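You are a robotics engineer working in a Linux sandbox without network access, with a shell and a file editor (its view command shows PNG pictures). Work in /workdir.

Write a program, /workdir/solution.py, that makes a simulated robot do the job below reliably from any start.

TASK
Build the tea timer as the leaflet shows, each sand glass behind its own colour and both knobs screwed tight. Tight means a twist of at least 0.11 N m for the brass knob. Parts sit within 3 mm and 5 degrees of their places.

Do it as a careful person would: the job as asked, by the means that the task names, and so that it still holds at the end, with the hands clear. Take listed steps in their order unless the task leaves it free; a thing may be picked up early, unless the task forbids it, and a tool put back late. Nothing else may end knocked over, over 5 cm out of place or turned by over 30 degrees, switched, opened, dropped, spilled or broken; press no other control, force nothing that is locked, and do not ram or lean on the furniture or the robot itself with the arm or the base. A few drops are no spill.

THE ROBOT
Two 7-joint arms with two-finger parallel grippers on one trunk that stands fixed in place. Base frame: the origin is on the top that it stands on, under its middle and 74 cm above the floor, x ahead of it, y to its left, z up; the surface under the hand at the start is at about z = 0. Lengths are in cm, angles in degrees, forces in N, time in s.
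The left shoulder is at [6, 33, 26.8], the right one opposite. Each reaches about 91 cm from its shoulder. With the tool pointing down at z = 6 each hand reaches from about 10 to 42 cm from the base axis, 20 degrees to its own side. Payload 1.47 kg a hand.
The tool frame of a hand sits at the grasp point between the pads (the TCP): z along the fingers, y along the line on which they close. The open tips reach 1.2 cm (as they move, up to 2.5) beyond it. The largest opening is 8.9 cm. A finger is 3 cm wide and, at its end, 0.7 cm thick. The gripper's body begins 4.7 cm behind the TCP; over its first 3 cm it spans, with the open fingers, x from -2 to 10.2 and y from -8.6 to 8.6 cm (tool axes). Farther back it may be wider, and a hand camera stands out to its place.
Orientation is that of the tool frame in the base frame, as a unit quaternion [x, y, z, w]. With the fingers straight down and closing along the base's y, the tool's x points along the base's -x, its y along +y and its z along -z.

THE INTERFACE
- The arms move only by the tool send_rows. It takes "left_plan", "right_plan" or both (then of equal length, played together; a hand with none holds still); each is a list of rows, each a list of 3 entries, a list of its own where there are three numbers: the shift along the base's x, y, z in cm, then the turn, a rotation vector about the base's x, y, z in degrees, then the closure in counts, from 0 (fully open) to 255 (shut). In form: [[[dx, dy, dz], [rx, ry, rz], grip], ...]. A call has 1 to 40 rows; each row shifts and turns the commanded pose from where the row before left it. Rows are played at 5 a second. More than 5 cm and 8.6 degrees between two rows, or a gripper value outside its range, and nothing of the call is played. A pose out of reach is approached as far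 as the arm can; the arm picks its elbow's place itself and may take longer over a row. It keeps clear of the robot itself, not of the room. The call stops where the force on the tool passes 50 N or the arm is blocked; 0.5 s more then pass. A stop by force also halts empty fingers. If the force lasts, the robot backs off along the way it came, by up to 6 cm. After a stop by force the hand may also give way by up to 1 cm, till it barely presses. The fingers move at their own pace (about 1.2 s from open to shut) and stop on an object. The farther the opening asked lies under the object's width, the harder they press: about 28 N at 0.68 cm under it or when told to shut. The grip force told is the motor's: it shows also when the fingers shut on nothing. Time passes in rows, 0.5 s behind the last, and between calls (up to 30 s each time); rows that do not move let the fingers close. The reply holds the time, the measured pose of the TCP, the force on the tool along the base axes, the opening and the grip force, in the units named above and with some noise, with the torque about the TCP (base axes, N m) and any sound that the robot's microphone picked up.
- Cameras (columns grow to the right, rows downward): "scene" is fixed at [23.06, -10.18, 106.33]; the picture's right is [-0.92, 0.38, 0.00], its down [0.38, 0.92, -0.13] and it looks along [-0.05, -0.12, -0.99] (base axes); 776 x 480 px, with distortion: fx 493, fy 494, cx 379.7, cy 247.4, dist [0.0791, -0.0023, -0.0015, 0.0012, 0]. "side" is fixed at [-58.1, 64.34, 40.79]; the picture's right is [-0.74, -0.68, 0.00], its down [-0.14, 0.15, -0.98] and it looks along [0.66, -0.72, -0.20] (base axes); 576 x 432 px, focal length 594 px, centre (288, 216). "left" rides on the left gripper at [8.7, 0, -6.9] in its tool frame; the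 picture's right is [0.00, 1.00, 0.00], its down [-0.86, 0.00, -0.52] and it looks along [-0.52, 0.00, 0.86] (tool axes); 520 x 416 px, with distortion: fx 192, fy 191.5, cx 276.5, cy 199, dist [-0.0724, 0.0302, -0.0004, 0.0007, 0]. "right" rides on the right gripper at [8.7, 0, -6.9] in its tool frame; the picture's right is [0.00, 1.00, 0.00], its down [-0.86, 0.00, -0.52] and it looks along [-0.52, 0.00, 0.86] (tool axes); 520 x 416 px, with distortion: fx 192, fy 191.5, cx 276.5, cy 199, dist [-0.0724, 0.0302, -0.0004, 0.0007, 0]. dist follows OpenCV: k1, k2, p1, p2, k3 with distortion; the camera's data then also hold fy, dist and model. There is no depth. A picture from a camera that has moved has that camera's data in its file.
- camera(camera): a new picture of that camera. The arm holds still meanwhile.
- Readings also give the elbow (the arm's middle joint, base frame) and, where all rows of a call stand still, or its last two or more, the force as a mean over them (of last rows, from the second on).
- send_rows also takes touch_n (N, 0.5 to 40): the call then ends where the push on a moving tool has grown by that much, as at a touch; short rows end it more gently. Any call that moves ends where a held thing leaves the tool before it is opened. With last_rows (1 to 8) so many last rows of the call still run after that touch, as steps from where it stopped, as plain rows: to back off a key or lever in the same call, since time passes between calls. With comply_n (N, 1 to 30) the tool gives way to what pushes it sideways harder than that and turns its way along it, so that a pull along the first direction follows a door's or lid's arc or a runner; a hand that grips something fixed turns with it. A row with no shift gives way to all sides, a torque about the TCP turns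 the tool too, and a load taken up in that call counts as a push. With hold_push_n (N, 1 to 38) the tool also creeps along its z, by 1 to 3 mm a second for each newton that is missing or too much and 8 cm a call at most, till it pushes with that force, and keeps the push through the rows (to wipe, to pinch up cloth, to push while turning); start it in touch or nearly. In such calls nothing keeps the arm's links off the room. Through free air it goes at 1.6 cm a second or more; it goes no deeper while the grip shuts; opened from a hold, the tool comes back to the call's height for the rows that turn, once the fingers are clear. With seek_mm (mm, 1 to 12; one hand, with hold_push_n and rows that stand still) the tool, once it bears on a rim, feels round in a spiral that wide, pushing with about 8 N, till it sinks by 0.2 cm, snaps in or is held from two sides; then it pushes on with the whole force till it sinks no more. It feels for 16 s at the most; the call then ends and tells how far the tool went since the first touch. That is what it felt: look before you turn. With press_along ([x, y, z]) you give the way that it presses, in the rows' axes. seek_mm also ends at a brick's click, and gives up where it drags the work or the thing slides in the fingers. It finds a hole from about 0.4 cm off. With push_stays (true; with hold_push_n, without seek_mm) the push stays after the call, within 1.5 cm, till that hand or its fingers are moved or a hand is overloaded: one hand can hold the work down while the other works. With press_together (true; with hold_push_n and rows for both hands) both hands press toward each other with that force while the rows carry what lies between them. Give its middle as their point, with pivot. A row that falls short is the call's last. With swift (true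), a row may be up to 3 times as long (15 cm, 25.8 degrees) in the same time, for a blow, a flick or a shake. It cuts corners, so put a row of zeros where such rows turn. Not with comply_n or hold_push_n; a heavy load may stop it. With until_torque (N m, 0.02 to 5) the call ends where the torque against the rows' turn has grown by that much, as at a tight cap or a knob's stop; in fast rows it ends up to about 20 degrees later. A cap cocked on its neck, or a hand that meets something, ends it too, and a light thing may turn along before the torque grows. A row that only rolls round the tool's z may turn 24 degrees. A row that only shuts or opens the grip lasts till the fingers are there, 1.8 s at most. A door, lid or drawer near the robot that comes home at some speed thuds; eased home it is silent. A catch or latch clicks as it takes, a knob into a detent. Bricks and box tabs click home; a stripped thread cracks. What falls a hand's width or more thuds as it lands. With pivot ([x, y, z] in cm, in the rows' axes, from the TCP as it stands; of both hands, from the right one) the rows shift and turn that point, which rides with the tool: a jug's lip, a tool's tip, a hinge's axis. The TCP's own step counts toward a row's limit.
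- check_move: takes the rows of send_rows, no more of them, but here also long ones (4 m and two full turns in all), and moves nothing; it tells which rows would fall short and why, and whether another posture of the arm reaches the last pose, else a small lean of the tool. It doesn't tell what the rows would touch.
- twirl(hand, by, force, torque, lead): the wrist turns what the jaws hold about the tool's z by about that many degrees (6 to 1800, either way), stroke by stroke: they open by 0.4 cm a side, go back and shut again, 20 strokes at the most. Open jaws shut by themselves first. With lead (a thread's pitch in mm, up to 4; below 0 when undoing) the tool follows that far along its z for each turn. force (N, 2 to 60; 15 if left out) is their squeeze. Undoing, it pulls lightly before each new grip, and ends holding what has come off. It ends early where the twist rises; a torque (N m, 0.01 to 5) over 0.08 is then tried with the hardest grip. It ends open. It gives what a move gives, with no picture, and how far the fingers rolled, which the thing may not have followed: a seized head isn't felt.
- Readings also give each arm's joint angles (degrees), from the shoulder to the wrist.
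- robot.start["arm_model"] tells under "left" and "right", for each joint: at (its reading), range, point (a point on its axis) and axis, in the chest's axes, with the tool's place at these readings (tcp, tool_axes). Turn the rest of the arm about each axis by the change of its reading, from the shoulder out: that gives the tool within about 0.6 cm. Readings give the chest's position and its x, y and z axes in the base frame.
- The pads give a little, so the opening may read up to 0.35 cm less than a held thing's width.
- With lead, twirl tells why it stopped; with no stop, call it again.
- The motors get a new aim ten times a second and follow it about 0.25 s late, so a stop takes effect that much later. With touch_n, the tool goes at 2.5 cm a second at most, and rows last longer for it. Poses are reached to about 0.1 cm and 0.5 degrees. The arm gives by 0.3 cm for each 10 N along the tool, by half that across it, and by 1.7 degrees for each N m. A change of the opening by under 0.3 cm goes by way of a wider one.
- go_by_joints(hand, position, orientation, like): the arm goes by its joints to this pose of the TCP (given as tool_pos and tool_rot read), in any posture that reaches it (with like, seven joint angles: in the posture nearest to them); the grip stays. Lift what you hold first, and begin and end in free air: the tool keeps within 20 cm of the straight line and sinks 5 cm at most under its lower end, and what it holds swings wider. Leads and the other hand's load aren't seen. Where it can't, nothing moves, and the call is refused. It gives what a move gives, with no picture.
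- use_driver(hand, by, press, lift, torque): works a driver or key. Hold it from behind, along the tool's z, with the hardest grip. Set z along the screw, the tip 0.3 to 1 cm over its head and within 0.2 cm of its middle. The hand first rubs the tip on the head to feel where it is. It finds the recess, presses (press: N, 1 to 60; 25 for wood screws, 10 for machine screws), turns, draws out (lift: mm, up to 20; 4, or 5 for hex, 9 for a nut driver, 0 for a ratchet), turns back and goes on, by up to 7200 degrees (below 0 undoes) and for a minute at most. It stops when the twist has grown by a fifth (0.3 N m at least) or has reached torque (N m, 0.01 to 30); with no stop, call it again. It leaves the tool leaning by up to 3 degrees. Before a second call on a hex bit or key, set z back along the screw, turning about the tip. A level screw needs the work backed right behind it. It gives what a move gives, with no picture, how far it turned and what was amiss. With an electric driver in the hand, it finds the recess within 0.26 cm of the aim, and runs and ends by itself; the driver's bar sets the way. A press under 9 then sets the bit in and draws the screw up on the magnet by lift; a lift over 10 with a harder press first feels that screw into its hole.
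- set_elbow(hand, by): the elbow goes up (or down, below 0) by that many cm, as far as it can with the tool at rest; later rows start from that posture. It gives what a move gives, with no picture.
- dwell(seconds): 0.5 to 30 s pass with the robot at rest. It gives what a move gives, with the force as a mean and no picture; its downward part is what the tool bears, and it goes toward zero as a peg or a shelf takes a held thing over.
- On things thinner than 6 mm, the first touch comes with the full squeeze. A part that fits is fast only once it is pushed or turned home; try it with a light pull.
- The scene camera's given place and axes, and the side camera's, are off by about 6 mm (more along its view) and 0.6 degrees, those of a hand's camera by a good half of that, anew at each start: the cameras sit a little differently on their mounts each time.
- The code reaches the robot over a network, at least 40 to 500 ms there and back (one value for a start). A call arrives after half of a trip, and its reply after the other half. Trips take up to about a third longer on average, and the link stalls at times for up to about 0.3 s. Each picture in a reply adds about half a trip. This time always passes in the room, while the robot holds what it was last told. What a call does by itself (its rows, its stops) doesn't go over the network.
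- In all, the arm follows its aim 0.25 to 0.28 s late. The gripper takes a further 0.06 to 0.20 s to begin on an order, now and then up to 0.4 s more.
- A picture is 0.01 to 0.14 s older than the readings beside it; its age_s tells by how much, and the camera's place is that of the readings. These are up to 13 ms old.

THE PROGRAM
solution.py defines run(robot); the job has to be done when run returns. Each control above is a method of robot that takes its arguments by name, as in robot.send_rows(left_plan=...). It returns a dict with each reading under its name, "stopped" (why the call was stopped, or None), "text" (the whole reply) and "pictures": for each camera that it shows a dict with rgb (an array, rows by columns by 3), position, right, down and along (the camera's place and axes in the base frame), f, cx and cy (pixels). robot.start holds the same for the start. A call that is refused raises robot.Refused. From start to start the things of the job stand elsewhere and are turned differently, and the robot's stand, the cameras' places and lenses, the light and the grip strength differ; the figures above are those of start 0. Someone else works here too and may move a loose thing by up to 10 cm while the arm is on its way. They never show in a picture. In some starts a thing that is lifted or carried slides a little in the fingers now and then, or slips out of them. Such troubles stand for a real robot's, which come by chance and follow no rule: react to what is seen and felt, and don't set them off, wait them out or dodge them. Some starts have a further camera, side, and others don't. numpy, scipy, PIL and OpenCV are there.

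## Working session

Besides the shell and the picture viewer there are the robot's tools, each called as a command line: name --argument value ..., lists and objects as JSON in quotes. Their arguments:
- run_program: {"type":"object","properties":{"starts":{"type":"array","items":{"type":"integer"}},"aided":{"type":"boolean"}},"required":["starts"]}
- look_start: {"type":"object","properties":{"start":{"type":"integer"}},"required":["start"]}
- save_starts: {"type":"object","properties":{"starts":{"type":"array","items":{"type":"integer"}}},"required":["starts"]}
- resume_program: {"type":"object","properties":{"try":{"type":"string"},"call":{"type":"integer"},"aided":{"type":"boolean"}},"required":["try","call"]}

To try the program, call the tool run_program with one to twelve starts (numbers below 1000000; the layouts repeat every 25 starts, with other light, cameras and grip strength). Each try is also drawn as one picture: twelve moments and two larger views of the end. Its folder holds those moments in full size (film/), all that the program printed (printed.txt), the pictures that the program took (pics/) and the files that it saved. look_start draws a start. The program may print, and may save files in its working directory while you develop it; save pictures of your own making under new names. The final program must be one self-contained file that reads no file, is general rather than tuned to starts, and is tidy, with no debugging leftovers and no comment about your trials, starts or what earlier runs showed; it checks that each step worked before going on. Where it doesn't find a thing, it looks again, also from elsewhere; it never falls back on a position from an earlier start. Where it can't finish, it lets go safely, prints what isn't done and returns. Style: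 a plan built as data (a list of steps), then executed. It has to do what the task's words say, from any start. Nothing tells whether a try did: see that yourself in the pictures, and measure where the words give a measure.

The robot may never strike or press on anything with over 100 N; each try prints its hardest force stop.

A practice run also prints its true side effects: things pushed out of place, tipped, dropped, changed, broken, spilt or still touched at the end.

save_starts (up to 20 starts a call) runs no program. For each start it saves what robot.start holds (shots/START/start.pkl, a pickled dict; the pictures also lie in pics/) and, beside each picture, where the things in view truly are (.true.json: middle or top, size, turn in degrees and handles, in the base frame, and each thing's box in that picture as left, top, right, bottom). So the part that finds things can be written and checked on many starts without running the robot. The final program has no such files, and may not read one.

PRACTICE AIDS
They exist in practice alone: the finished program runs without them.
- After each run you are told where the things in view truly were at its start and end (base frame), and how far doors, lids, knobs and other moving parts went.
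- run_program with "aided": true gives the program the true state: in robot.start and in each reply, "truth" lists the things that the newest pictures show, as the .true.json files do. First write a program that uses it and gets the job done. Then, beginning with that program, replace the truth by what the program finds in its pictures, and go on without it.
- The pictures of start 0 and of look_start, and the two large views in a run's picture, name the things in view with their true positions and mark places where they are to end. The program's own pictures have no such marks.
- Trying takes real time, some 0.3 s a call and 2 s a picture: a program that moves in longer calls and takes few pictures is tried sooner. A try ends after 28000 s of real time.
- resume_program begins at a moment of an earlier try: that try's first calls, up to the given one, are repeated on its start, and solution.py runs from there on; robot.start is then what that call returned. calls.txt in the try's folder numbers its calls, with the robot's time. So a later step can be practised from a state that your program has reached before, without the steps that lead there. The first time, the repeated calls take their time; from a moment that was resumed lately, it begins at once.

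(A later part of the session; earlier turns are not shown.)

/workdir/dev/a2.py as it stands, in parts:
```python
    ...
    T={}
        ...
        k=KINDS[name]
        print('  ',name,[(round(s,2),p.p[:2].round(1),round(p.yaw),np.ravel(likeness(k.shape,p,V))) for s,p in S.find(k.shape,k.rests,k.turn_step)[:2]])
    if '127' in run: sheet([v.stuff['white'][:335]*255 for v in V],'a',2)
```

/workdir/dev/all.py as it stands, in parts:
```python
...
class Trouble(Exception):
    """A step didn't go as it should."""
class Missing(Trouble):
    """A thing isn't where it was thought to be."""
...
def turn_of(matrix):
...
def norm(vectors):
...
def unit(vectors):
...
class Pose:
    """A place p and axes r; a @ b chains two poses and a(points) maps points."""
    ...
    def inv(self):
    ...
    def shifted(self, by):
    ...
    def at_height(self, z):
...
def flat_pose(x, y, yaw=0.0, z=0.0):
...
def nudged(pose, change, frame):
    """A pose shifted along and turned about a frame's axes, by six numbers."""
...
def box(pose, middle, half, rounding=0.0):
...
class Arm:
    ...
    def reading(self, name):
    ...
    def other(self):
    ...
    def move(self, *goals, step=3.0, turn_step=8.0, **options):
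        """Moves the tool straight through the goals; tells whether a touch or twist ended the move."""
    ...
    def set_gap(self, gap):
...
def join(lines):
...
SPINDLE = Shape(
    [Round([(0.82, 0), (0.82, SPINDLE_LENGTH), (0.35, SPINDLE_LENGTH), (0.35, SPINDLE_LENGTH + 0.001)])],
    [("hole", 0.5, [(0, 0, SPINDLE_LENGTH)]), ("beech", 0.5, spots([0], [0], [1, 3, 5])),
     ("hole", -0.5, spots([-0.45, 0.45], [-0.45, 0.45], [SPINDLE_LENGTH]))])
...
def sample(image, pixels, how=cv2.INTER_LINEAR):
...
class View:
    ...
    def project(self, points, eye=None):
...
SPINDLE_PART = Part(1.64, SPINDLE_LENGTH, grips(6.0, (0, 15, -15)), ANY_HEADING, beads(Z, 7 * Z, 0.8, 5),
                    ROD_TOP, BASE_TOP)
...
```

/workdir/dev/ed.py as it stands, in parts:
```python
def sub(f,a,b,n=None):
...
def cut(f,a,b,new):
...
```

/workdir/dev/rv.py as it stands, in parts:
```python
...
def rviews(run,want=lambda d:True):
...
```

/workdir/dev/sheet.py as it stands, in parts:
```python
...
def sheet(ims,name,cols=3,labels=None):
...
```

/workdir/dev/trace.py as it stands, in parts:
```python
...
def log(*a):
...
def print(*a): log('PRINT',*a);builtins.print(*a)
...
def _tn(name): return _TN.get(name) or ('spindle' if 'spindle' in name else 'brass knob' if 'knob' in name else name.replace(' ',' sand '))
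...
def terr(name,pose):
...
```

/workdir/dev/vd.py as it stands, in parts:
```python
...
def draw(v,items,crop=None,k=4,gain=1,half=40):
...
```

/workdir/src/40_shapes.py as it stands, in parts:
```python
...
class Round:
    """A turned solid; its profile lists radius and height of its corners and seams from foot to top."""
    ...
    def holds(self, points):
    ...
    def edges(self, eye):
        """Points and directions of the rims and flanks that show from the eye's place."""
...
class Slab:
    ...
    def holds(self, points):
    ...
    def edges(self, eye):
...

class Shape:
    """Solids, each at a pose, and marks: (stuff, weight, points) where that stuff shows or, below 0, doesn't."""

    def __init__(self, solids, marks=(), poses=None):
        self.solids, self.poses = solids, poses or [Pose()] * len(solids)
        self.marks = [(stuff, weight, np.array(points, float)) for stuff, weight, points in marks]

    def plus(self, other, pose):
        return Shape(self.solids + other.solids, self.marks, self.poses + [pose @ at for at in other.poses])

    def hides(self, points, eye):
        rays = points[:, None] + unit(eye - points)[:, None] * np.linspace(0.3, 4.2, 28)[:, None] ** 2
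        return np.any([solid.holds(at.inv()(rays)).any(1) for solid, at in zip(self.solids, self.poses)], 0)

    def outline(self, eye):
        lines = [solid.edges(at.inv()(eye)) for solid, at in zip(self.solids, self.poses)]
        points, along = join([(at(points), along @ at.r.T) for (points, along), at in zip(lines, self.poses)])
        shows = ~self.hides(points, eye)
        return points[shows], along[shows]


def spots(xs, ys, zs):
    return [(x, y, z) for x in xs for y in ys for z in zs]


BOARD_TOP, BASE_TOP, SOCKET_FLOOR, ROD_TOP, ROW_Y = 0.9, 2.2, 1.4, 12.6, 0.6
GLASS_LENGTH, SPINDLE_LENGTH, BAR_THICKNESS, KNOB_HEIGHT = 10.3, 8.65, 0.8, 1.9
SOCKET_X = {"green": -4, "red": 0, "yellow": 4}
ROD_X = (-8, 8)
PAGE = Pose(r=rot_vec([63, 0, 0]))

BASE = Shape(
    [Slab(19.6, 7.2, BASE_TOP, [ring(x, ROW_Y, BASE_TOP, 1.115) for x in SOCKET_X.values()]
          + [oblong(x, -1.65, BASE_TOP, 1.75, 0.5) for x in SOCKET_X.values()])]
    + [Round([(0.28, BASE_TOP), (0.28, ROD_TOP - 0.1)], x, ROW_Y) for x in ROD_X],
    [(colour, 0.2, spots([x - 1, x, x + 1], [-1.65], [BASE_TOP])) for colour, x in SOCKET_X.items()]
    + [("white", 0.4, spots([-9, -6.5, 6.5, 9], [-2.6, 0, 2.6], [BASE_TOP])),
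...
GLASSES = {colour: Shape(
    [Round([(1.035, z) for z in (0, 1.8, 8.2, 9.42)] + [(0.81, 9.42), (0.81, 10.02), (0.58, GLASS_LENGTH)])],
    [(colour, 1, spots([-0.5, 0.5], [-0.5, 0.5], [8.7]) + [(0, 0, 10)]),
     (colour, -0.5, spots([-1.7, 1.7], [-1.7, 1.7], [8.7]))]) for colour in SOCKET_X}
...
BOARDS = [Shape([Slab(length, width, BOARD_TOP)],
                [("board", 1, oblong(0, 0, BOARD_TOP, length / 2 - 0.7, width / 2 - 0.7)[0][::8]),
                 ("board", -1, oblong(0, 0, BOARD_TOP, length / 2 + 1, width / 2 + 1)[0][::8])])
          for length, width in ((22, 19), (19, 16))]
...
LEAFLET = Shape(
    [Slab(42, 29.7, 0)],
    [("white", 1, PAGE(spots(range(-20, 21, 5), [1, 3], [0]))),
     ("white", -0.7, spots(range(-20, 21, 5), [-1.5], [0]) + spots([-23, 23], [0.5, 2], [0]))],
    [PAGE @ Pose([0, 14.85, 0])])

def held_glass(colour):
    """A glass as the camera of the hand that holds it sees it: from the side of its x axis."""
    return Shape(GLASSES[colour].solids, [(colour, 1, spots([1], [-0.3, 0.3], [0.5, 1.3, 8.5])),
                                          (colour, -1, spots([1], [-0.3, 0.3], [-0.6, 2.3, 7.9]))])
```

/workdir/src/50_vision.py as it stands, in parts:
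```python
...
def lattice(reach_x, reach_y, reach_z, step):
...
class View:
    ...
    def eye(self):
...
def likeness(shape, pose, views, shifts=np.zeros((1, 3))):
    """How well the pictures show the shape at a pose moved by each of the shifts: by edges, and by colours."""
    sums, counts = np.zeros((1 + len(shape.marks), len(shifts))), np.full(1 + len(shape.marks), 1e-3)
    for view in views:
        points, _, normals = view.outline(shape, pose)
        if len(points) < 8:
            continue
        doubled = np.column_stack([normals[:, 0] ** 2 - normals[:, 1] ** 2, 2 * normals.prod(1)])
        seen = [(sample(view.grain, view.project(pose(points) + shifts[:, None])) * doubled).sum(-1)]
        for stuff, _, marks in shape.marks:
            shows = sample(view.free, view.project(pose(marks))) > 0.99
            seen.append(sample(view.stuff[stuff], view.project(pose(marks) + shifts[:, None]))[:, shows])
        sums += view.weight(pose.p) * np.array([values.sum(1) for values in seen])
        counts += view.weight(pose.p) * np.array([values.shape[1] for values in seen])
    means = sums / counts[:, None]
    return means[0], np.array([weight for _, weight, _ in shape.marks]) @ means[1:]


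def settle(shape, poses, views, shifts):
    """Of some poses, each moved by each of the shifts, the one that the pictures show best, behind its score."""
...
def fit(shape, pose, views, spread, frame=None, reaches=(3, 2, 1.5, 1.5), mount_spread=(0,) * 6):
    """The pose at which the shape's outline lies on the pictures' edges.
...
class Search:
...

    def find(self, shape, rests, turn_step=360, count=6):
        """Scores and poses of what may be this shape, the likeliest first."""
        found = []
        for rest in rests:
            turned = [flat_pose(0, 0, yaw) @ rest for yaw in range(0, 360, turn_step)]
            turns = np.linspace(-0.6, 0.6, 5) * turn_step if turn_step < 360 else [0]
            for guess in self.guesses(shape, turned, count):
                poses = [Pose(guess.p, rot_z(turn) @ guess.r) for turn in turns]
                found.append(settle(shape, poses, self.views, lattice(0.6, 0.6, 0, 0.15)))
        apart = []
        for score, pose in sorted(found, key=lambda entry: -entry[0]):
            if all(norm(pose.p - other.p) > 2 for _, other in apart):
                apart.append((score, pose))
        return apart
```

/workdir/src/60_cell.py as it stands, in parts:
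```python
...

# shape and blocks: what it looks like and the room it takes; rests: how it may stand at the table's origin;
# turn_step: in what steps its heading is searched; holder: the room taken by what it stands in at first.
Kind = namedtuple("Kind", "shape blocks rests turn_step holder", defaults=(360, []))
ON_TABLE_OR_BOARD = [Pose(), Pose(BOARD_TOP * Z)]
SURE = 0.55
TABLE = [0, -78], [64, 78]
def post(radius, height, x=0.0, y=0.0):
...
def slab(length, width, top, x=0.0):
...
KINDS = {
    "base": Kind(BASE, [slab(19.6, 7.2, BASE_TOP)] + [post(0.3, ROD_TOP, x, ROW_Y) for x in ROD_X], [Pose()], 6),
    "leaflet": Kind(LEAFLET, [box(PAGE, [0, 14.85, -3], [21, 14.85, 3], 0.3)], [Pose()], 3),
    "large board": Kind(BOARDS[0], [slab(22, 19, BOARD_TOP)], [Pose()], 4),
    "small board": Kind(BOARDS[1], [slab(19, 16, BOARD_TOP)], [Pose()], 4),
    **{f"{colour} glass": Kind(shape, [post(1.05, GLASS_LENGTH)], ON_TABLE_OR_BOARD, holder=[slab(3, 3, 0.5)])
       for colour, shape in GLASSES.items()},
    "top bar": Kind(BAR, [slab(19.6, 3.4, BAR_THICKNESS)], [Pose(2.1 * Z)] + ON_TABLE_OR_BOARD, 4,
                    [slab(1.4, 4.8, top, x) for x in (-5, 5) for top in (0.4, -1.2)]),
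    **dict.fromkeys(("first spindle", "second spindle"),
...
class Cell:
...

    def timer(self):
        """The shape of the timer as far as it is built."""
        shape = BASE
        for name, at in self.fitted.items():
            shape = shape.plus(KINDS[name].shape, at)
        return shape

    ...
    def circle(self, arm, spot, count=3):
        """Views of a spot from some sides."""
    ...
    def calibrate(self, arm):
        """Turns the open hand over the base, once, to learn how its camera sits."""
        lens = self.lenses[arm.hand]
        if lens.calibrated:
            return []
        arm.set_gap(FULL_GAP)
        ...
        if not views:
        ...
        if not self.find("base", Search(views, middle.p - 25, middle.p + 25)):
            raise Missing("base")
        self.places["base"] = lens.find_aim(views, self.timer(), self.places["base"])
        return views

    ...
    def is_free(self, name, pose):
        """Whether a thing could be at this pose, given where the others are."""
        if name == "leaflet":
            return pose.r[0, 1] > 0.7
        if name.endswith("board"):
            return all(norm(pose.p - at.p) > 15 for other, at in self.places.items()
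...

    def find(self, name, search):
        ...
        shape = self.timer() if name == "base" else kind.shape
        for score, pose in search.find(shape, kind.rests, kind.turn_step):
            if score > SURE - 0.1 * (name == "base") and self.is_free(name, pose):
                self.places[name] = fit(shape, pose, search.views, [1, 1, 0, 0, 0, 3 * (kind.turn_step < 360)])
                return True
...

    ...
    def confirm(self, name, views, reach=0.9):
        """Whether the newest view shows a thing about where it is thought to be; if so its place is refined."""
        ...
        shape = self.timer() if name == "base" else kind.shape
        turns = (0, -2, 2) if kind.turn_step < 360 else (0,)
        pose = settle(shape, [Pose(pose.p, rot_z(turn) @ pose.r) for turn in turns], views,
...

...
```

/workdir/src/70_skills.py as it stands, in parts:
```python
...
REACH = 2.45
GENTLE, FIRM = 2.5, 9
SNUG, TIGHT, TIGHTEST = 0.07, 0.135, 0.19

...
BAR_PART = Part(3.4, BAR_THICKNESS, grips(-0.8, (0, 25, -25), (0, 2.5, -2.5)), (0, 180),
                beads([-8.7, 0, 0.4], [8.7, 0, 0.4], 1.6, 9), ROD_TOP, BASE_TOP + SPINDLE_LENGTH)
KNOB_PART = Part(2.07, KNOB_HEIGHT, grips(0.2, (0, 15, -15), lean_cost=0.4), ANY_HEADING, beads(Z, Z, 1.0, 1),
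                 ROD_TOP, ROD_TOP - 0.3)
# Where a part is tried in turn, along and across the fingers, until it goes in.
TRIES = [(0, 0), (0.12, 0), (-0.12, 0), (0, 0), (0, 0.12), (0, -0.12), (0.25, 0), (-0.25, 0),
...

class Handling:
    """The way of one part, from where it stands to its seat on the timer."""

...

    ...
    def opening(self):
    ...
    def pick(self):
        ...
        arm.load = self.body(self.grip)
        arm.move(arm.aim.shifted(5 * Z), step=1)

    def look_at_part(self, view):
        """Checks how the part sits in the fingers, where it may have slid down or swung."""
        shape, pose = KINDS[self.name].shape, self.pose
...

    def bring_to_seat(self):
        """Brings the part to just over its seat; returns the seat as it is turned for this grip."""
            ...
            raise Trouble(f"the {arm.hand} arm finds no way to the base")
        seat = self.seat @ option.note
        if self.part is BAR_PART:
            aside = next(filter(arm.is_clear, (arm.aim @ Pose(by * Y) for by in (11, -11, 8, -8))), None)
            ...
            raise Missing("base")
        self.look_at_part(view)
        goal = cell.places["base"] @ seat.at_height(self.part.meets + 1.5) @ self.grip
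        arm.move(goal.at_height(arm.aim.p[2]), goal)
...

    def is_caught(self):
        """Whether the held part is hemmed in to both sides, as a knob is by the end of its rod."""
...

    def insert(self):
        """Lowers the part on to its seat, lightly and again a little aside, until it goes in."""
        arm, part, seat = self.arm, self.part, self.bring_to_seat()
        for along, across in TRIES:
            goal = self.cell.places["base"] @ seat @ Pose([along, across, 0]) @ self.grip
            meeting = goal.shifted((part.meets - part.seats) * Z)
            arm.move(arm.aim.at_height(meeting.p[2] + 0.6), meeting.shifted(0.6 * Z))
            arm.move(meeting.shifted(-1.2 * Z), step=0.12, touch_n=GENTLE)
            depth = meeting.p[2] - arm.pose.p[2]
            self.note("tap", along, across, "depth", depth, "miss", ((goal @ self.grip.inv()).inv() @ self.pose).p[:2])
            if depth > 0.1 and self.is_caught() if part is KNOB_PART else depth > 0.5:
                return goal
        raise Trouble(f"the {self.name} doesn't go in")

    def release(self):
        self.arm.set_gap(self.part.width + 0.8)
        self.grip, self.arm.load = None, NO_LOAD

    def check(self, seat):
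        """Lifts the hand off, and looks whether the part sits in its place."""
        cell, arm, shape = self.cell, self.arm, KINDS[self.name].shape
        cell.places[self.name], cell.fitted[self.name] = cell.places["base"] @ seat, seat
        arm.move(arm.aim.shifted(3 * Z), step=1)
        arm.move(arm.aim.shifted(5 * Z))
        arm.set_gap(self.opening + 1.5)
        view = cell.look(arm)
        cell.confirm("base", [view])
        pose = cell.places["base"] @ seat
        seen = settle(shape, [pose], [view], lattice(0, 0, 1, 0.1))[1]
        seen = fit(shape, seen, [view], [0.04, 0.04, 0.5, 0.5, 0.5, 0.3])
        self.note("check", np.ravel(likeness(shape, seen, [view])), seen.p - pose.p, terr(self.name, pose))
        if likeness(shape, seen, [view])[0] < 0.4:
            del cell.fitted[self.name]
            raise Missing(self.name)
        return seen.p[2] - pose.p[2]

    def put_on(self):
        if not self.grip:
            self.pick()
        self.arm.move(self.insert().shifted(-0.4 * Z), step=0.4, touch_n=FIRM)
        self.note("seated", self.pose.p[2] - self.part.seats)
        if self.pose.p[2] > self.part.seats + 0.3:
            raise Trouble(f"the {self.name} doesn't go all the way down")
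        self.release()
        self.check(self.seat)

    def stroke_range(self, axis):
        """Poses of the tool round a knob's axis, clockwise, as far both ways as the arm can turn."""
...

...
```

```bash
cd /workdir && cat > dev/a4.py <<'E'
exec(open('/workdir/dev/rv.py').read())
ims=[];lab=[]
for run,n,lean in [('025_start109',172,0),('025_start109',284,15),('025_start110',242,0),('025_start110',292,15),('025_start104',206,0)]:
    v=rviews(run,lambda d:d['n']==n)[0]
    lean=round(180-v.tool.tilt)
    g=[g for c,g in SPINDLE_PART.grips if abs(180-g.tilt-lean)<3][0]
    pose=v.tool@g.inv()
    zs=np.arange(-.5,9.2,.1)
    px=v.project(pose([[.82,0,z] for z in zs]))
    prof=sample(v.image,px[None])[0].mean(-1)
    print(run,n,lean,' '.join('%.1f:%d'%(z,p) for z,p in zip(zs,prof) if z<1.8))
    print('      ',' '.join('%.1f:%d'%(z,p) for z,p in zip(zs,prof) if z>6.9))
v=rviews('025_start110',lambda d:d['n']==304)[0]
p=v.places['base']@v.fitted['second spindle']
sheet([draw(v,[],p([0,0,5]),4,1.3,60),draw(v,[(SPINDLE,p)],p([0,0,5]),4,1.3,60)],'a',2)
E
python dev/a4.py
```

```text
025_start109 172 0 -0.5:119 -0.4:114 -0.3:117 -0.2:120 -0.1:123 -0.0:122 0.1:94 0.2:69 0.3:57 0.4:49 0.5:50 0.6:51 0.7:52 0.8:51 0.9:48 1.0:45 1.1:43 1.2:42 1.3:41 1.4:46 1.5:51 1.6:57 1.7:57 1.8:52
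       7.0:24 7.1:23 7.2:16 7.3:13 7.4:11 7.5:9 7.6:8 7.7:15 7.8:19 7.9:20 8.0:20 8.1:21 8.2:23 8.3:24 8.4:24 8.5:24 8.6:24 8.7:24 8.8:19 8.9:14 9.0:12 9.1:10
025_start109 284 15 -0.5:54 -0.4:54 -0.3:54 -0.2:54 -0.1:54 -0.0:54 0.1:54 0.2:54 0.3:53 0.4:53 0.5:54 0.6:54 0.7:54 0.8:54 0.9:53 1.0:53 1.1:53 1.2:53 1.3:53 1.4:53 1.5:53 1.6:53 1.7:52 1.8:52
       7.0:30 7.1:30 7.2:29 7.3:28 7.4:24 7.5:19 7.6:18 7.7:17 7.8:16 7.9:16 8.0:16 8.1:15 8.2:15 8.3:14 8.4:13 8.5:10 8.6:8 8.7:7 8.8:7 8.9:7 9.0:6 9.1:6
025_start110 242 0 -0.5:92 -0.4:89 -0.3:84 -0.2:78 -0.1:72 -0.0:65 0.1:59 0.2:56 0.3:53 0.4:53 0.5:52 0.6:53 0.7:52 0.8:51 0.9:50 1.0:48 1.1:46 1.2:46 1.3:48 1.4:50 1.5:51 1.6:51 1.7:52 1.8:51
       7.0:25 7.1:21 7.2:16 7.3:13 7.4:10 7.5:9 7.6:13 7.7:17 7.8:20 7.9:19 8.0:20 8.1:21 8.2:21 8.3:21 8.4:21 8.5:21 8.6:20 8.7:18 8.8:17 8.9:15 9.0:14 9.1:7
025_start110 292 15 -0.5:62 -0.4:62 -0.3:62 -0.2:62 -0.1:62 -0.0:62 0.1:61 0.2:62 0.3:62 0.4:63 0.5:63 0.6:62 0.7:62 0.8:62 0.9:62 1.0:62 1.1:62 1.2:62 1.3:62 1.4:61 1.5:61 1.6:61 1.7:61 1.8:61
       7.0:33 7.1:33 7.2:32 7.3:32 7.4:30 7.5:27 7.6:23 7.7:21 7.8:20 7.9:19 8.0:19 8.1:19 8.2:17 8.3:16 8.4:13 8.5:11 8.6:10 8.7:10 8.8:9 8.9:9 9.0:10 9.1:9
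025_start104 206 0 -0.5:34 -0.4:24 -0.3:24 -0.2:29 -0.1:44 -0.0:62 0.1:71 0.2:79 0.3:78 0.4:78 0.5:78 0.6:78 0.7:77 0.8:78 0.9:80 1.0:80 1.1:80 1.2:78 1.3:77 1.4:75 1.5:75 1.6:76 1.7:76 1.8:76
       7.0:47 7.1:44 7.2:36 7.3:33 7.4:27 7.5:23 7.6:27 7.7:36 7.8:41 7.9:44 8.0:44 8.1:44 8.2:44 8.3:42 8.4:42 8.5:43 8.6:45 8.7:41 8.8:36 8.9:29 9.0:27 9.1:25
```

View /workdir/pics/a.png

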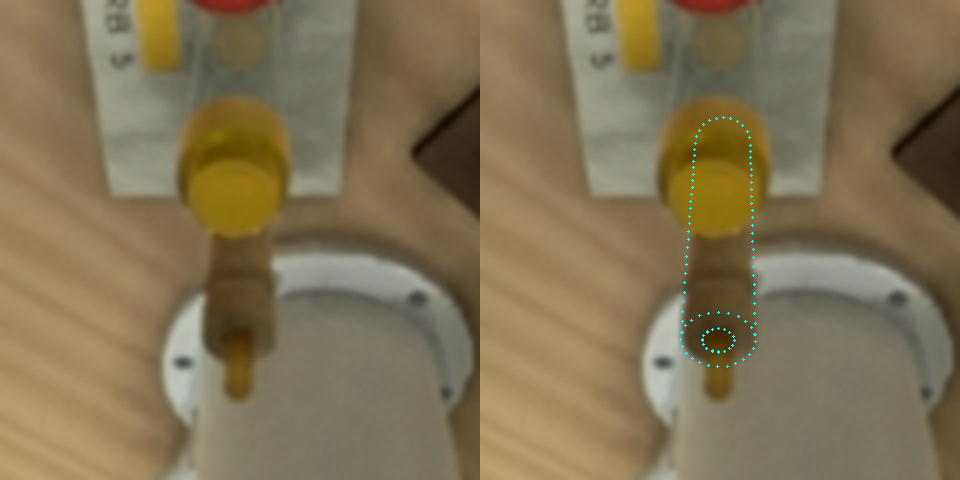

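```bash
cd /workdir && cat > dev/e1.py <<'E'
exec(open('/workdir/dev/ed.py').read())
S,V,C,K='src/40_shapes.py','src/50_vision.py','src/60_cell.py','src/70_skills.py'
cut(S,'class Shape:','def spots(','''class Shape:
    """Solids, each at a pose, and marks: (stuff, weight, points) where that stuff shows or, below 0, doesn't.

    The cover is another shape, which may hide some of this one.
    """

    def __init__(self, solids, marks=(), poses=None, cover=None):
        self.solids, self.poses, self.cover = solids, poses or [Pose()] * len(solids), cover
        self.marks = [(stuff, weight, np.array(points, float)) for stuff, weight, points in marks]

    def plus(self, other, pose):
        return Shape(self.solids + other.solids, self.marks, self.poses + [pose @ at for at in other.poses])

    def among(self, other, pose):
        return Shape(self.solids, self.marks, self.poses, Shape([]).plus(other, pose))

    def hides(self, points, eye):
        rays = points[:, None] + unit(eye - points)[:, None] * np.linspace(0.3, 4.2, 28)[:, None] ** 2
        return np.any([solid.holds(at.inv()(rays)).any(1) for solid, at in zip(self.solids, self.poses)], 0)

    def uncovered(self, points, eye):
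        return ~self.cover.hides(points, eye) if self.cover else True

    def outline(self, eye):
        lines = [solid.edges(at.inv()(eye)) for solid, at in zip(self.solids, self.poses)]
        points, along = join([(at(points), along @ at.r.T) for (points, along), at in zip(lines, self.poses)])
        shows = ~self.hides(points, eye) & self.uncovered(points, eye)
        return points[shows], along[shows]


''')
cut(S,'\n\ndef held_glass(',None,'''# The long parts as they look from close by, on the side of their x axis, while they are held.
HELD_GLASSES = {colour: Shape(shape.solids, [(colour, 1, spots([1], [-0.3, 0.3], [0.5, 1.3, 8.5])),
                                             (colour, -1, spots([1], [-0.3, 0.3], [-0.6, 2.3, 7.9]))])
                for colour, shape in GLASSES.items()}
HELD_SPINDLE = Shape([Round([(0.82, z) for z in (0, 1, 1.35, 7.3, 7.65, SPINDLE_LENGTH)]
                            + [(0.35, SPINDLE_LENGTH), (0.35, SPINDLE_LENGTH + 0.001)])])


''')
sub(V,'''            shows = sample(view.free, view.project(pose(marks))) > 0.99
''','''            shows = sample(view.free, view.project(pose(marks))) > 0.99
            shows &= shape.uncovered(marks, pose.inv()(view.eye.p))
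''')
cut(V,'    def find(self, shape, rests','            for guess in','''    def find(self, shape, rests, headings, count=6):
        """Scores and poses of what may be this shape, the likeliest first."""
        found, turns = [], np.linspace(-0.6, 0.6, 5) * headings.step if len(headings) > 1 else [0]
        for rest in rests:
            turned = [flat_pose(0, 0, yaw) @ rest for yaw in headings]
''')
cut(C,'# shape and blocks:','TABLE =','''# shape and blocks: what it looks like and the room it takes; rests: how it may stand at the table's origin;
# headings: how it may be turned; holder: the room taken by what it stands in at first; sure: the least score.
Kind = namedtuple("Kind", "shape blocks rests headings holder sure", defaults=(range(1), [], 0.55))
ON_TABLE_OR_BOARD = [Pose(), Pose(BOARD_TOP * Z)]
''')
cut(C,'    "base": Kind(','    **{f"{colour}','''    "base": Kind(BASE, [slab(19.6, 7.2, BASE_TOP)] + [post(0.3, ROD_TOP, x, ROW_Y) for x in ROD_X], [Pose()],
                 range(0, 360, 6), sure=0.45),
    "leaflet": Kind(LEAFLET, [box(PAGE, [0, 14.85, -3], [21, 14.85, 3], 0.3)], [Pose()], range(-120, -59, 3),
                    sure=0.65),
    "small board": Kind(BOARDS[1], [slab(19, 16, BOARD_TOP)], [Pose()], range(0, 180, 4), sure=0.63),
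    "large board": Kind(BOARDS[0], [slab(22, 19, BOARD_TOP)], [Pose()], range(0, 180, 4), sure=0.45),
''')
sub(C,'ON_TABLE_OR_BOARD, 4,\n','ON_TABLE_OR_BOARD, range(0, 180, 4),\n')
sub(C,'''        if name == "leaflet":
            return pose.r[0, 1] > 0.7
''','')
sub(C,'kind.rests, kind.turn_step)','kind.rests, kind.headings)')
sub(C,'score > SURE - 0.1 * (name == "base")','score > kind.sure')
sub(C,'3 * (kind.turn_step < 360)','3 * (len(kind.headings) > 1)')
sub(C,'if kind.turn_step < 360 else','if len(kind.headings) > 1 else')

cut(K,'# Where a part is tried in turn','class Handling:','''HELD_SHAPES = {"first spindle": HELD_SPINDLE, "second spindle": HELD_SPINDLE,
               **{f"{colour} glass": shape for colour, shape in HELD_GLASSES.items()}}
WIGGLES = 0.07 * np.array([[0, 0, 0], X, -X, Y, -Y, X + Y, -X - Y, X - Y, Y - X])


class Hunch:
    """How likely each shift of a part, along and across the fingers, is to take it over its opening."""

    def __init__(self):
        self.shifts = lattice(0.6, 0.32, 0, 0.04)
        self.chances = (1 + norm(self.shifts / [0.16, 0.11, 1]) ** 2) ** -2

    def nearness(self, shifts, width):
        return np.exp(-(norm(shifts - self.shifts) / width) ** 2)

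    def best(self):
        return self.shifts[np.argmax(self.nearness(self.shifts[:, None], 0.09) @ self.chances)]

    def rule_out(self, shift):
        self.chances *= 1 - 0.9 * self.nearness(shift * [1, 1, 0], 0.08)


''')
cut(K,'    def look_at_part(','    def bring_to_seat','''    def look_at_part(self, view, swings):
        """Checks how the part sits in the fingers, where it may have slid and, if it swings, turned."""
        pose = self.pose
        shape = self.among_timer(HELD_SHAPES.get(self.name, KINDS[self.name].shape), pose)
        pads = Pose(self.arm.pose(1.5 * Z), pose.r)
        turns = np.array([0, -1.5, 1.5, -3, 3, -4.5, 4.5, -6, 6, -8, 8, -10, 10] if swings else [0])
        slides = np.arange(-1.5, 0.75, 0.1)
        scores = np.array([np.mean(likeness(shape, nudged(pose, [0, 0, 0, 0, turn, 0], pads), [view],
                                            np.outer(slides, Z)), 0) for turn in turns])
        scores -= 0.008 * np.abs(turns)[:, None] + 0.08 * np.abs(slides)
        i, j = np.unravel_index(scores.argmax(), scores.shape)
        seen = fit(shape, nudged(pose, [0, 0, slides[j], 0, turns[i], 0], pads), [view],
                   [0.07, 0.03, 0.3, 0.1, 1.5 * swings, 0.3], pads)
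        self.note("in hand", scores[0, 15], scores.max(), (pose.inv() @ seen).p, turn_of((pose.inv() @ seen).r))
        if likeness(shape, seen, [view])[0] > 0.4 and (norm(seen.p - pose.p) > 0.18 or (pose.inv() @ seen).tilt > 1.5):
            self.grip = seen.inv() @ self.arm.pose

    def among_timer(self, shape, pose):
        return shape.among(self.cell.timer(without=self.name), pose.inv() @ self.cell.places["base"])

''')
sub(K,'''            raise Missing("base")
        self.look_at_part(view)
        goal''','''            raise Missing("base")
        self.look_at_part(view, swings=self.part is not KNOB_PART)
        goal''')
sub(K,'''        self.look_at_part(view)
        return seat''','''        self.look_at_part(view, swings=self.part is BAR_PART)
        return seat''')
cut(K,'    def insert(self):','    def release(self)','''    def insert(self):
        """Lowers the part on to its seat, lightly and again a little aside, until it goes in."""
        arm, part, hunch = self.arm, self.part, Hunch()
        seat = self.bring_to_seat()
        meeting = self.cell.places["base"] @ seat.at_height(part.meets)
        for _ in range(TAPS):
            shift = hunch.best()
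            goal = meeting @ Pose(shift) @ self.grip
            arm.move(arm.aim.at_height(goal.p[2] + 0.5), goal.shifted(0.5 * Z))
            arm.move(goal.shifted(-0.9 * Z), step=0.12, touch_n=GENTLE)
            self.feel_part()
            reached = meeting.inv()(self.pose.p)
            depth = -reached[2]
            self.note("tap", shift[:2], "depth", depth, "at", reached[:2])
            if depth > 0.1 and self.is_caught() if part is KNOB_PART or depth < 0.5 else True:
                return goal.shifted((part.seats - part.meets) * Z)
            hunch.rule_out(reached)
            if depth < -0.15:
                self.grip = self.grip.shifted(-depth * Z)
        raise Trouble(f"the {self.name} doesn't go in")

    def push_home(self, goal):
        """Lowers the inserted part to its seat; where it snags, eases off and goes on a little aside."""
        arm = self.arm
        for wiggle in [*WIGGLES, *WIGGLES]:
            if arm.pose.p[2] < goal.p[2] + 0.2:
                return
            arm.move(goal.shifted(wiggle).at_height(arm.aim.p[2] + 0.2))
            arm.move(goal.shifted(wiggle - 0.4 * Z), step=0.4, touch_n=FIRM)
            self.feel_part()
            self.note("seated", self.pose.p[2] - self.part.seats, arm.reading("contact_force"))
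        raise Trouble(f"the {self.name} doesn't go all the way down")

    def feel_part(self):
        if self.arm.gap < self.part.width - 0.6:
            raise Trouble(f"the {self.name} has slipped out of the fingers")

''')
sub(K,'GENTLE, FIRM = 2.5, 9\n','GENTLE, FIRM = 2.5, 7\nTAPS = 18\n')
cut(K,'    def check(self, seat)','    def stroke_range','''    def check(self, seat):
        """Lifts the hand off and looks whether the part is in its place; returns by how much it is too high."""
        cell, arm = self.cell, self.arm
        cell.places[self.name], cell.fitted[self.name] = cell.places["base"] @ seat, seat
        arm.move(arm.aim.shifted(3 * Z), step=1)
        arm.move(arm.aim.shifted(5 * Z))
        arm.set_gap(self.opening + 1.5)
        for look in (lambda: [cell.look(arm)], lambda: cell.circle(arm, cell.places[self.name].p)):
            views = look()
            if not views or not cell.confirm("base", views):
                continue
            pose = cell.places["base"] @ seat
            shape = self.among_timer(KINDS[self.name].shape, pose)
            seen = settle(shape, [pose], views, lattice(0, 0, 1, 0.1))[1]
            seen = fit(shape, seen, views, [0.04, 0.04, 0.5, 0.5, 0.5, 0.3])
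            self.note("check", np.ravel(likeness(shape, seen, views)), seen.p - pose.p, terr(self.name, pose))
            if likeness(shape, seen, views)[0] > 0.4:
                return seen.p[2] - pose.p[2]
        del cell.fitted[self.name]
        raise Missing(self.name)

    def put_on(self):
        if not self.grip:
            self.pick()
        self.push_home(self.insert())
        self.release()
        self.check(self.seat)

''')
sub(C,'''    def timer(self):
        """The shape of the timer as far as it is built."""
        shape = BASE
        for name, at in self.fitted.items():
            shape = shape.plus(KINDS[name].shape, at)''','''    def timer(self, without=None):
        """The shape of the timer as far as it is built."""
        shape = BASE
        for name in self.fitted.keys() - {without}:
            shape = shape.plus(KINDS[name].shape, self.fitted[name])''')
sub(K,'''        arm.move(arm.aim.shifted(5 * Z), step=1)

''','''        arm.move(arm.aim.shifted(5 * Z), step=1)
        self.feel_part()

''')
sub(K,'''        seat = self.seat @ option.note
        if self.part is BAR_PART:''','''        self.feel_part()
        seat = self.seat @ option.note
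        if self.part is BAR_PART:''')
E
python dev/e1.py && cat >> dev/trace.py <<'E'
_rec=Handling.recover
def _r(s,*a,**k):
    try: return _rec(s,*a,**k)
    finally: log('truth',[(t['centre'],t.get('tilt')) for t in s.cell.T if t['name']==_tn(s.name)])
Handling.recover=_r
E
sed -i 's/k.turn_step/k.headings/' dev/a2.py && python dev/a2.py | sed 's/np.float64//g; s/array//g' | grep -A1 start | cut -c1-150; sh dev/mk.sh
```

```text
025_start127 4 [134.11 110.63  75.54] [38.9, 27.9, 13.3] -90.0
   leaflet [((0.78), ([29.4, 28.2]), -90, ([0.66, 0.89])), ((0.57), ([29.4, 25. ]), -90, ([0.4 , 0.75]))]
--
025_start103 4 [154.2  116.73  72.51] [52.7, -22.1, 13.3] -97.0
   leaflet [((0.83), ([ 43.6, -20.9]), -97, ([0.71, 0.94])), ((0.63), ([ 44.2, -16.1]), -97, ([0.46, 0.79]))]
--
025_start104 5 [131.11 108.77  70.38] [49.7, -32.5, 13.3] -84.0
   leaflet [((0.83), ([ 40.5, -33.8]), -83, ([0.71, 0.96])), ((0.62), ([ 39.9, -28.8]), -83, ([0.45, 0.81]))]
--
025_start109 5 [118.43  93.55  59.65] [53.4, -24.8, 13.3] -95.0
   leaflet [((0.83), ([ 44. , -24.6]), -94, ([0.68, 0.98])), ((0.69), ([ 44.2, -19.8]), -94, ([0.56, 0.83]))]
--
025_start110 5 [119.74 103.77  71.81] [51.8, -25.7, 13.3] -98.0
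   leaflet [((0.81), ([ 42.6, -24.5]), -98, ([0.74, 0.9 ])), ((0.61), ([ 41.8, -29.7]), -98, ([0.45, 0.77]))]
--
025_start114 5 [154.59 120.95  79.18] [52.3, -14.6, 13.3] -100.0
   leaflet [((0.85), ([ 43. , -12.9]), -100, ([0.77, 0.94])), ((0.69), ([44. , -8.1]), -100, ([0.54, 0.83]))]
```

run_program --starts '[150,151,152,155,156,157,158,161,162,163]' --aided true

```text
start 150: the program ran to its end; ended at 864 s after 494 calls; force stops 0; side effects: none; picture: runs/027_start150/film.png
truly, at the start (base frame, cm): timer base middle [22.0, -17.9, 6.3], turned -36.0 degrees; green sand glass middle [19.4, 1.7, 6.0], turned 177.0 degrees; red sand glass middle [27.7, 6.8, 6.0], turned 177.0 degrees; yellow sand glass middle [20.0, 12.7, 6.0], turned 177.0 degrees; top bar middle [23.3, -42.9, 2.5], turned -96.0 degrees; spindle middle [35.9, -38.1, 5.2], turned 174.0 degrees; spindle middle [34.6, -50.1, 5.2], turned 174.0 degrees; brass knob middle [30.1, -32.8, 1.9], turned -131.0 degrees; brass knob middle [28.5, -44.9, 1.9], turned 156.0 degrees; tea timer leaflet middle [53.8, -14.3, 13.3], turned -90.0 degrees; spindle board middle [29.3, -43.5, 1.5], turned -96.0 degrees; sand glass board middle [23.2, 7.0, 0.9], turned -93.0 degrees
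truly, at the end (base frame, cm): timer base middle [22.2, -17.7, 6.3], turned -39.0 degrees; green sand glass middle [19.4, -14.7, 6.5], turned 63.0 degrees; red sand glass middle [22.6, -17.2, 6.5], turned -132.0 degrees; yellow sand glass middle [25.7, -19.7, 6.5], turned 168.0 degrees; top bar middle [22.5, -17.3, 11.2], turned -39.0 degrees; spindle middle [16.3, -12.3, 6.5], turned 168.0 degrees; spindle middle [28.7, -22.1, 6.5], turned -80.0 degrees; brass knob middle [28.7, -22.1, 12.6], turned -31.0 degrees; brass knob middle [16.4, -12.3, 12.6], turned 165.0 degrees; tea timer leaflet middle [53.8, -14.3, 13.3], turned -90.0 degrees; spindle board middle [29.3, -43.5, 1.5], turned -96.0 degrees; sand glass board middle [23.2, 7.0, 0.9], turned -93.0 degrees

start 151: the program ran to its end; ended at 850 s after 490 calls; force stops 0; side effects: none; picture: runs/027_start151/film.png
truly, at the start (base frame, cm): timer base middle [22.5, -18.1, 6.3], turned -37.0 degrees; green sand glass middle [20.7, 2.6, 6.0], turned 175.0 degrees; red sand glass middle [29.2, 7.3, 6.0], turned 175.0 degrees; yellow sand glass middle [21.7, 13.5, 6.0], turned 175.0 degrees; top bar middle [22.3, -44.9, 2.5], turned -82.0 degrees; spindle middle [33.4, -37.4, 5.2], turned -172.0 degrees; spindle middle [35.0, -49.2, 5.2], turned -172.0 degrees; brass knob middle [26.9, -37.6, 1.9], turned 104.0 degrees; brass knob middle [28.7, -52.9, 1.9], turned 51.0 degrees; tea timer leaflet middle [53.5, -18.8, 13.3], turned -86.0 degrees; sand glass board middle [24.7, 7.7, 0.9], turned -95.0 degrees
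truly, at the end (base frame, cm): timer base middle [22.3, -18.1, 6.3], turned -39.0 degrees; green sand glass middle [19.6, -15.1, 6.5], turned 61.0 degrees; red sand glass middle [22.7, -17.7, 6.5], turned 58.0 degrees; yellow sand glass middle [25.8, -20.1, 6.5], turned 52.0 degrees; top bar middle [22.7, -17.7, 11.2], turned -39.0 degrees; spindle middle [16.6, -12.6, 6.5], turned -45.0 degrees; spindle middle [28.8, -22.7, 6.5], turned -108.0 degrees; brass knob middle [16.6, -12.7, 12.6], turned 113.0 degrees; brass knob middle [28.8, -22.6, 12.6], turned 107.0 degrees; tea timer leaflet middle [53.5, -18.8, 13.3], turned -86.0 degrees; spindle board middle [28.2, -44.1, 1.5], turned -82.0 degrees; sand glass board middle [24.7, 7.7, 0.9], turned -95.0 degrees

start 152: the program ran to its end; ended at 113 s after 76 calls; force stops 0; side effects: none; picture: runs/027_start152/film.png
truly, at the start (base frame, cm): timer base middle [20.3, 21.7, 6.3], turned 82.0 degrees; green sand glass middle [11.4, 44.2, 6.0], turned 176.0 degrees; red sand glass middle [19.8, 49.1, 6.0], turned 176.0 degrees; yellow sand glass middle [12.2, 55.1, 6.0], turned 176.0 degrees; top bar middle [10.0, -1.5, 2.5], turned -90.0 degrees; spindle middle [22.0, 4.5, 5.2], turned 180.0 degrees; spindle middle [22.0, -7.5, 5.2], turned 180.0 degrees; brass knob middle [16.5, 2.0, 1.9], turned 180.0 degrees; brass knob middle [14.3, -15.1, 1.0], turned -159.0 degrees; tea timer leaflet middle [38.9, 27.9, 13.3], turned -90.0 degrees; spindle board middle [16.0, -1.5, 1.5], turned -90.0 degrees; sand glass board middle [15.3, 49.4, 0.9], turned -94.0 degrees
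truly, at the end (base frame, cm): timer base middle [20.3, 21.7, 6.3], turned 82.0 degrees; green sand glass middle [11.4, 44.2, 6.0], turned 176.0 degrees; red sand glass middle [19.8, 49.1, 6.0], turned 176.0 degrees; yellow sand glass middle [12.2, 55.1, 6.0], turned 176.0 degrees; top bar middle [10.0, -1.5, 2.5], turned -90.0 degrees; spindle middle [22.0, 4.5, 5.2], turned 180.0 degrees; spindle middle [22.0, -7.5, 5.2], turned 180.0 degrees; brass knob middle [16.5, 2.0, 1.9], turned 180.0 degrees; brass knob middle [14.3, -15.1, 1.0], turned -159.0 degrees; tea timer leaflet middle [38.9, 27.9, 13.3], turned -90.0 degrees; spindle board middle [16.0, -1.5, 1.5], turned -90.0 degrees; sand glass board middle [15.3, 49.4, 0.9], turned -94.0 degrees

start 155: the program ran to its end; ended at 863 s after 491 calls; force stops 0; side effects: none; picture: runs/027_start155/film.png
truly, at the start (base frame, cm): timer base middle [22.8, -22.3, 6.3], turned 115.0 degrees; green sand glass middle [15.4, -2.2, 6.0], turned -176.0 degrees; red sand glass middle [23.0, 3.9, 6.0], turned -176.0 degrees; yellow sand glass middle [14.6, 8.8, 6.0], turned -176.0 degrees; top bar middle [16.7, -48.9, 2.5], turned -105.0 degrees; spindle middle [29.9, -46.3, 5.2], turned 165.0 degrees; spindle middle [26.7, -57.8, 5.2], turned 165.0 degrees; brass knob middle [24.9, -43.7, 1.9], turned 144.0 degrees; brass knob middle [20.5, -56.9, 1.9], turned -82.0 degrees; tea timer leaflet middle [51.2, -19.0, 13.3], turned -87.0 degrees; sand glass board middle [18.5, 3.6, 0.9], turned -86.0 degrees; spindle board middle [22.5, -50.5, 1.5], turned -105.0 degrees
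truly, at the end (base frame, cm): timer base middle [22.7, -22.2, 6.3], turned 115.0 degrees; green sand glass middle [23.8, -26.0, 6.5], turned 164.0 degrees; red sand glass middle [22.1, -22.4, 6.5], turned 119.0 degrees; yellow sand glass middle [20.5, -18.8, 6.5], turned 164.0 degrees; top bar middle [22.1, -22.4, 11.2], turned -65.0 degrees; spindle middle [25.5, -29.7, 6.5], turned -124.0 degrees; spindle middle [18.8, -15.3, 6.5], turned -158.0 degrees; brass knob middle [25.5, -29.6, 12.6], turned -21.0 degrees; brass knob middle [18.8, -15.3, 12.6], turned 130.0 degrees; sand glass board middle [18.5, 3.6, 0.9], turned -86.0 degrees; tea timer leaflet middle [51.2, -19.0, 13.3], turned -87.0 degrees

start 156: the program ran to its end; ended at 446 s after 335 calls; force stops 0; side effects: timer knob0 is still touched; picture: runs/027_start156/film.png
truly, at the start (base frame, cm): timer base middle [25.8, -17.8, 6.3], turned -50.0 degrees; green sand glass middle [24.4, 0.5, 6.0], turned -174.0 degrees; red sand glass middle [31.9, 6.8, 6.0], turned -174.0 degrees; yellow sand glass middle [23.3, 11.5, 6.0], turned -174.0 degrees; top bar middle [18.7, -41.5, 2.5], turned -94.0 degrees; spindle middle [31.1, -36.4, 5.2], turned 176.0 degrees; spindle middle [30.3, -48.3, 5.2], turned 176.0 degrees; brass knob middle [26.4, -39.5, 1.9], turned 144.0 degrees; brass knob middle [26.5, -44.4, 1.9], turned 84.0 degrees; tea timer leaflet middle [50.0, -13.1, 13.3], turned -93.0 degrees; sand glass board middle [27.4, 6.4, 0.9], turned -84.0 degrees
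truly, at the end (base frame, cm): timer base middle [25.8, -17.8, 6.3], turned -50.0 degrees; green sand glass middle [23.7, -14.3, 6.5], turned -164.0 degrees; red sand glass middle [26.3, -17.3, 6.5], turned -164.0 degrees; yellow sand glass middle [28.8, -20.4, 6.5], turned 179.0 degrees; top bar middle [26.2, -17.3, 11.3], turned -50.0 degrees; spindle middle [21.1, -11.3, 6.5], turned -129.0 degrees; spindle middle [31.4, -23.4, 6.5], turned -100.0 degrees; brass knob middle [37.9, -36.9, 1.0], turned 44.0 degrees; brass knob middle [26.5, -44.4, 1.9], turned 84.0 degrees; spindle board middle [24.7, -41.9, 1.5], turned -94.0 degrees; tea timer leaflet middle [50.0, -13.1, 13.3], turned -93.0 degrees; sand glass board middle [27.4, 6.4, 0.9], turned -84.0 degrees

start 157: the program ran to its end; ended at 906 s after 508 calls; force stops 0; side effects: none; picture: runs/027_start157/film.png
truly, at the start (base frame, cm): timer base middle [20.8, 7.3, 6.3], turned -166.0 degrees; green sand glass middle [20.1, 23.1, 6.0], turned 165.0 degrees; red sand glass middle [29.3, 26.4, 6.0], turned 165.0 degrees; yellow sand glass middle [22.9, 33.7, 6.0], turned 165.0 degrees; top bar middle [22.2, -24.4, 2.5], turned -101.0 degrees; spindle middle [35.2, -20.8, 5.2], turned 169.0 degrees; spindle middle [32.9, -32.6, 5.2], turned 169.0 degrees; brass knob middle [30.4, -20.4, 1.9], turned -141.0 degrees; brass knob middle [30.2, -26.8, 1.9], turned -111.0 degrees; tea timer leaflet middle [54.4, 5.9, 13.3], turned -95.0 degrees; spindle board middle [28.1, -25.5, 1.5], turned -101.0 degrees
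truly, at the end (base frame, cm): timer base middle [20.9, 6.9, 6.3], turned -168.0 degrees; green sand glass middle [24.9, 7.2, 6.5], turned -168.0 degrees; red sand glass middle [21.1, 6.3, 6.5], turned 129.0 degrees; yellow sand glass middle [17.1, 5.6, 6.5], turned 178.0 degrees; top bar middle [21.1, 6.4, 11.2], turned -168.0 degrees; spindle middle [28.8, 8.1, 6.5], turned 133.0 degrees; spindle middle [13.3, 4.7, 6.5], turned -175.0 degrees; brass knob middle [28.8, 8.0, 12.6], turned -64.0 degrees; brass knob middle [13.3, 4.7, 12.6], turned -22.0 degrees; sand glass board middle [24.9, 27.5, 0.9], turned -105.0 degrees; tea timer leaflet middle [54.4, 5.9, 13.3], turned -95.0 degrees; spindle board middle [28.1, -25.5, 1.5], turned -101.0 degrees

start 158: the program ran to its end; ended at 957 s after 508 calls; force stops 0; side effects: none; picture: runs/027_start158/film.png
truly, at the start (base frame, cm): timer base middle [21.3, -18.1, 6.3], turned 152.0 degrees; green sand glass middle [22.7, 0.4, 6.0], turned 179.0 degrees; red sand glass middle [30.8, 5.9, 6.0], turned 179.0 degrees; yellow sand glass middle [22.8, 11.4, 6.0], turned 179.0 degrees; top bar middle [22.0, -46.8, 2.5], turned -81.0 degrees; spindle middle [33.0, -39.1, 5.2], turned -171.0 degrees; spindle middle [34.8, -50.9, 5.2], turned -171.0 degrees; brass knob middle [25.3, -36.3, 1.9], turned -134.0 degrees; brass knob middle [29.0, -49.3, 1.9], turned -171.0 degrees; tea timer leaflet middle [54.8, -26.6, 13.3], turned -87.0 degrees; sand glass board middle [26.3, 5.9, 0.9], turned -91.0 degrees
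truly, at the end (base frame, cm): timer base middle [21.5, -18.2, 6.3], turned 150.0 degrees; green sand glass middle [24.6, -20.8, 6.5], turned 78.0 degrees; red sand glass middle [21.2, -18.8, 6.5], turned 78.0 degrees; yellow sand glass middle [17.8, -16.7, 6.5], turned 134.0 degrees; top bar middle [21.2, -18.7, 11.2], turned -30.0 degrees; spindle middle [28.0, -22.7, 6.5], turned 178.0 degrees; spindle middle [14.3, -14.7, 6.5], turned 8.0 degrees; brass knob middle [28.0, -22.8, 12.6], turned -85.0 degrees; brass knob middle [14.3, -14.8, 12.6], turned -20.0 degrees; sand glass board middle [26.3, 5.9, 0.9], turned -91.0 degrees

start 161: the program ran to its end; ended at 1057 s after 627 calls; force stops 0; side effects: none; picture: runs/027_start161/film.png
truly, at the start (base frame, cm): timer base middle [21.1, 1.7, 6.3], turned 88.0 degrees; green sand glass middle [20.2, 18.3, 6.0], turned 177.0 degrees; red sand glass middle [28.5, 23.3, 6.0], turned 177.0 degrees; yellow sand glass middle [20.8, 29.3, 6.0], turned 177.0 degrees; top bar middle [19.4, -23.8, 2.5], turned -92.0 degrees; spindle middle [31.6, -18.3, 5.2], turned 178.0 degrees; spindle middle [31.1, -30.3, 5.2], turned 178.0 degrees; brass knob middle [26.7, -22.6, 1.9], turned -75.0 degrees; brass knob middle [26.7, -27.4, 1.9], turned 166.0 degrees; tea timer leaflet middle [52.5, -3.1, 13.3], turned -77.0 degrees; spindle board middle [25.4, -24.0, 1.5], turned -92.0 degrees
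truly, at the end (base frame, cm): timer base middle [20.9, 1.6, 6.3], turned 89.0 degrees; green sand glass middle [20.3, -2.4, 6.5], turned -161.0 degrees; red sand glass middle [20.3, 1.6, 6.5], turned 71.0 degrees; yellow sand glass middle [20.4, 5.6, 6.5], turned 100.0 degrees; top bar middle [20.3, 1.6, 11.2], turned -91.0 degrees; spindle middle [20.2, -6.3, 6.5], turned -114.0 degrees; spindle middle [20.4, 9.5, 6.5], turned -90.0 degrees; brass knob middle [20.4, 9.5, 12.6], turned -55.0 degrees; brass knob middle [20.2, -6.3, 12.6], turned -150.0 degrees; sand glass board middle [24.0, 23.6, 0.9], turned -93.0 degrees; tea timer leaflet middle [52.5, -3.1, 13.3], turned -77.0 degrees; spindle board middle [25.4, -24.0, 1.5], turned -92.0 degrees

start 162: the program ran to its end; ended at 800 s after 474 calls; force stops 0; side effects: none; picture: runs/027_start162/film.png
truly, at the start (base frame, cm): timer base middle [19.4, -1.4, 6.3], turned -75.0 degrees; green sand glass middle [27.6, 18.9, 6.0], turned -174.0 degrees; red sand glass middle [35.0, 25.2, 6.0], turned -174.0 degrees; yellow sand glass middle [26.5, 29.9, 6.0], turned -174.0 degrees; top bar middle [26.2, -28.5, 2.5], turned -75.0 degrees; spindle middle [36.2, -19.6, 5.2], turned -165.0 degrees; spindle middle [39.3, -31.2, 5.2], turned -165.0 degrees; brass knob middle [31.6, -23.4, 1.9], turned -165.0 degrees; brass knob middle [34.1, -28.8, 1.9], turned 30.0 degrees; tea timer leaflet middle [60.6, -9.7, 13.3], turned -90.0 degrees; spindle board middle [32.0, -26.9, 1.5], turned -75.0 degrees
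truly, at the end (base frame, cm): timer base middle [19.3, -1.6, 6.3], turned -74.0 degrees; green sand glass middle [18.8, 2.3, 6.5], turned -128.0 degrees; red sand glass middle [19.8, -1.5, 6.5], turned 141.0 degrees; yellow sand glass middle [20.9, -5.3, 6.5], turned -174.0 degrees; top bar middle [19.9, -1.5, 11.2], turned -74.0 degrees; spindle middle [17.7, 6.2, 6.5], turned -166.0 degrees; spindle middle [22.1, -9.1, 6.5], turned -102.0 degrees; brass knob middle [17.7, 6.1, 12.6], turned -161.0 degrees; brass knob middle [22.0, -9.1, 12.6], turned 126.0 degrees; spindle board middle [32.0, -26.9, 1.5], turned -75.0 degrees; tea timer leaflet middle [60.6, -9.7, 13.3], turned -90.0 degrees; sand glass board middle [30.5, 24.7, 0.9], turned -84.0 degrees

start 163: the program ran to its end; ended at 344 s after 277 calls; force stops 0; side effects: timer spindle0 is still touched; picture: runs/027_start163/film.png
truly, at the start (base frame, cm): timer base middle [17.3, -13.2, 6.3], turned 89.0 degrees; green sand glass middle [18.1, 5.2, 6.0], turned -172.0 degrees; red sand glass middle [25.3, 11.8, 6.0], turned -172.0 degrees; yellow sand glass middle [16.6, 16.1, 6.0], turned -172.0 degrees; top bar middle [18.0, -38.7, 2.5], turned -94.0 degrees; spindle middle [30.4, -33.5, 5.2], turned 176.0 degrees; spindle middle [29.6, -45.5, 5.2], turned 176.0 degrees; brass knob middle [23.6, -37.3, 1.9], turned 6.0 degrees; brass knob middle [24.1, -45.6, 1.9], turned 146.0 degrees; tea timer leaflet middle [49.5, -23.6, 13.3], turned -90.0 degrees; sand glass board middle [20.8, 11.1, 0.9], turned -82.0 degrees
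truly, at the end (base frame, cm): timer base middle [17.3, -13.2, 6.3], turned 89.0 degrees; green sand glass middle [16.7, -17.2, 6.5], turned 98.0 degrees; red sand glass middle [16.7, -13.2, 6.5], turned 82.0 degrees; yellow sand glass middle [16.7, -9.2, 6.5], turned 130.0 degrees; top bar middle [18.0, -38.7, 2.5], turned -94.0 degrees; spindle middle [16.6, -21.0, 22.1], turned -163.0 degrees; spindle middle [29.6, -45.5, 5.2], turned 176.0 degrees; brass knob middle [23.5, -37.3, 1.9], turned 7.0 degrees; brass knob middle [24.1, -45.6, 1.9], turned 146.0 degrees; spindle board middle [24.0, -39.1, 1.5], turned -94.0 degrees; tea timer leaflet middle [49.5, -23.6, 13.3], turned -90.0 degrees; sand glass board middle [20.8, 11.1, 0.9], turned -82.0 degrees
```

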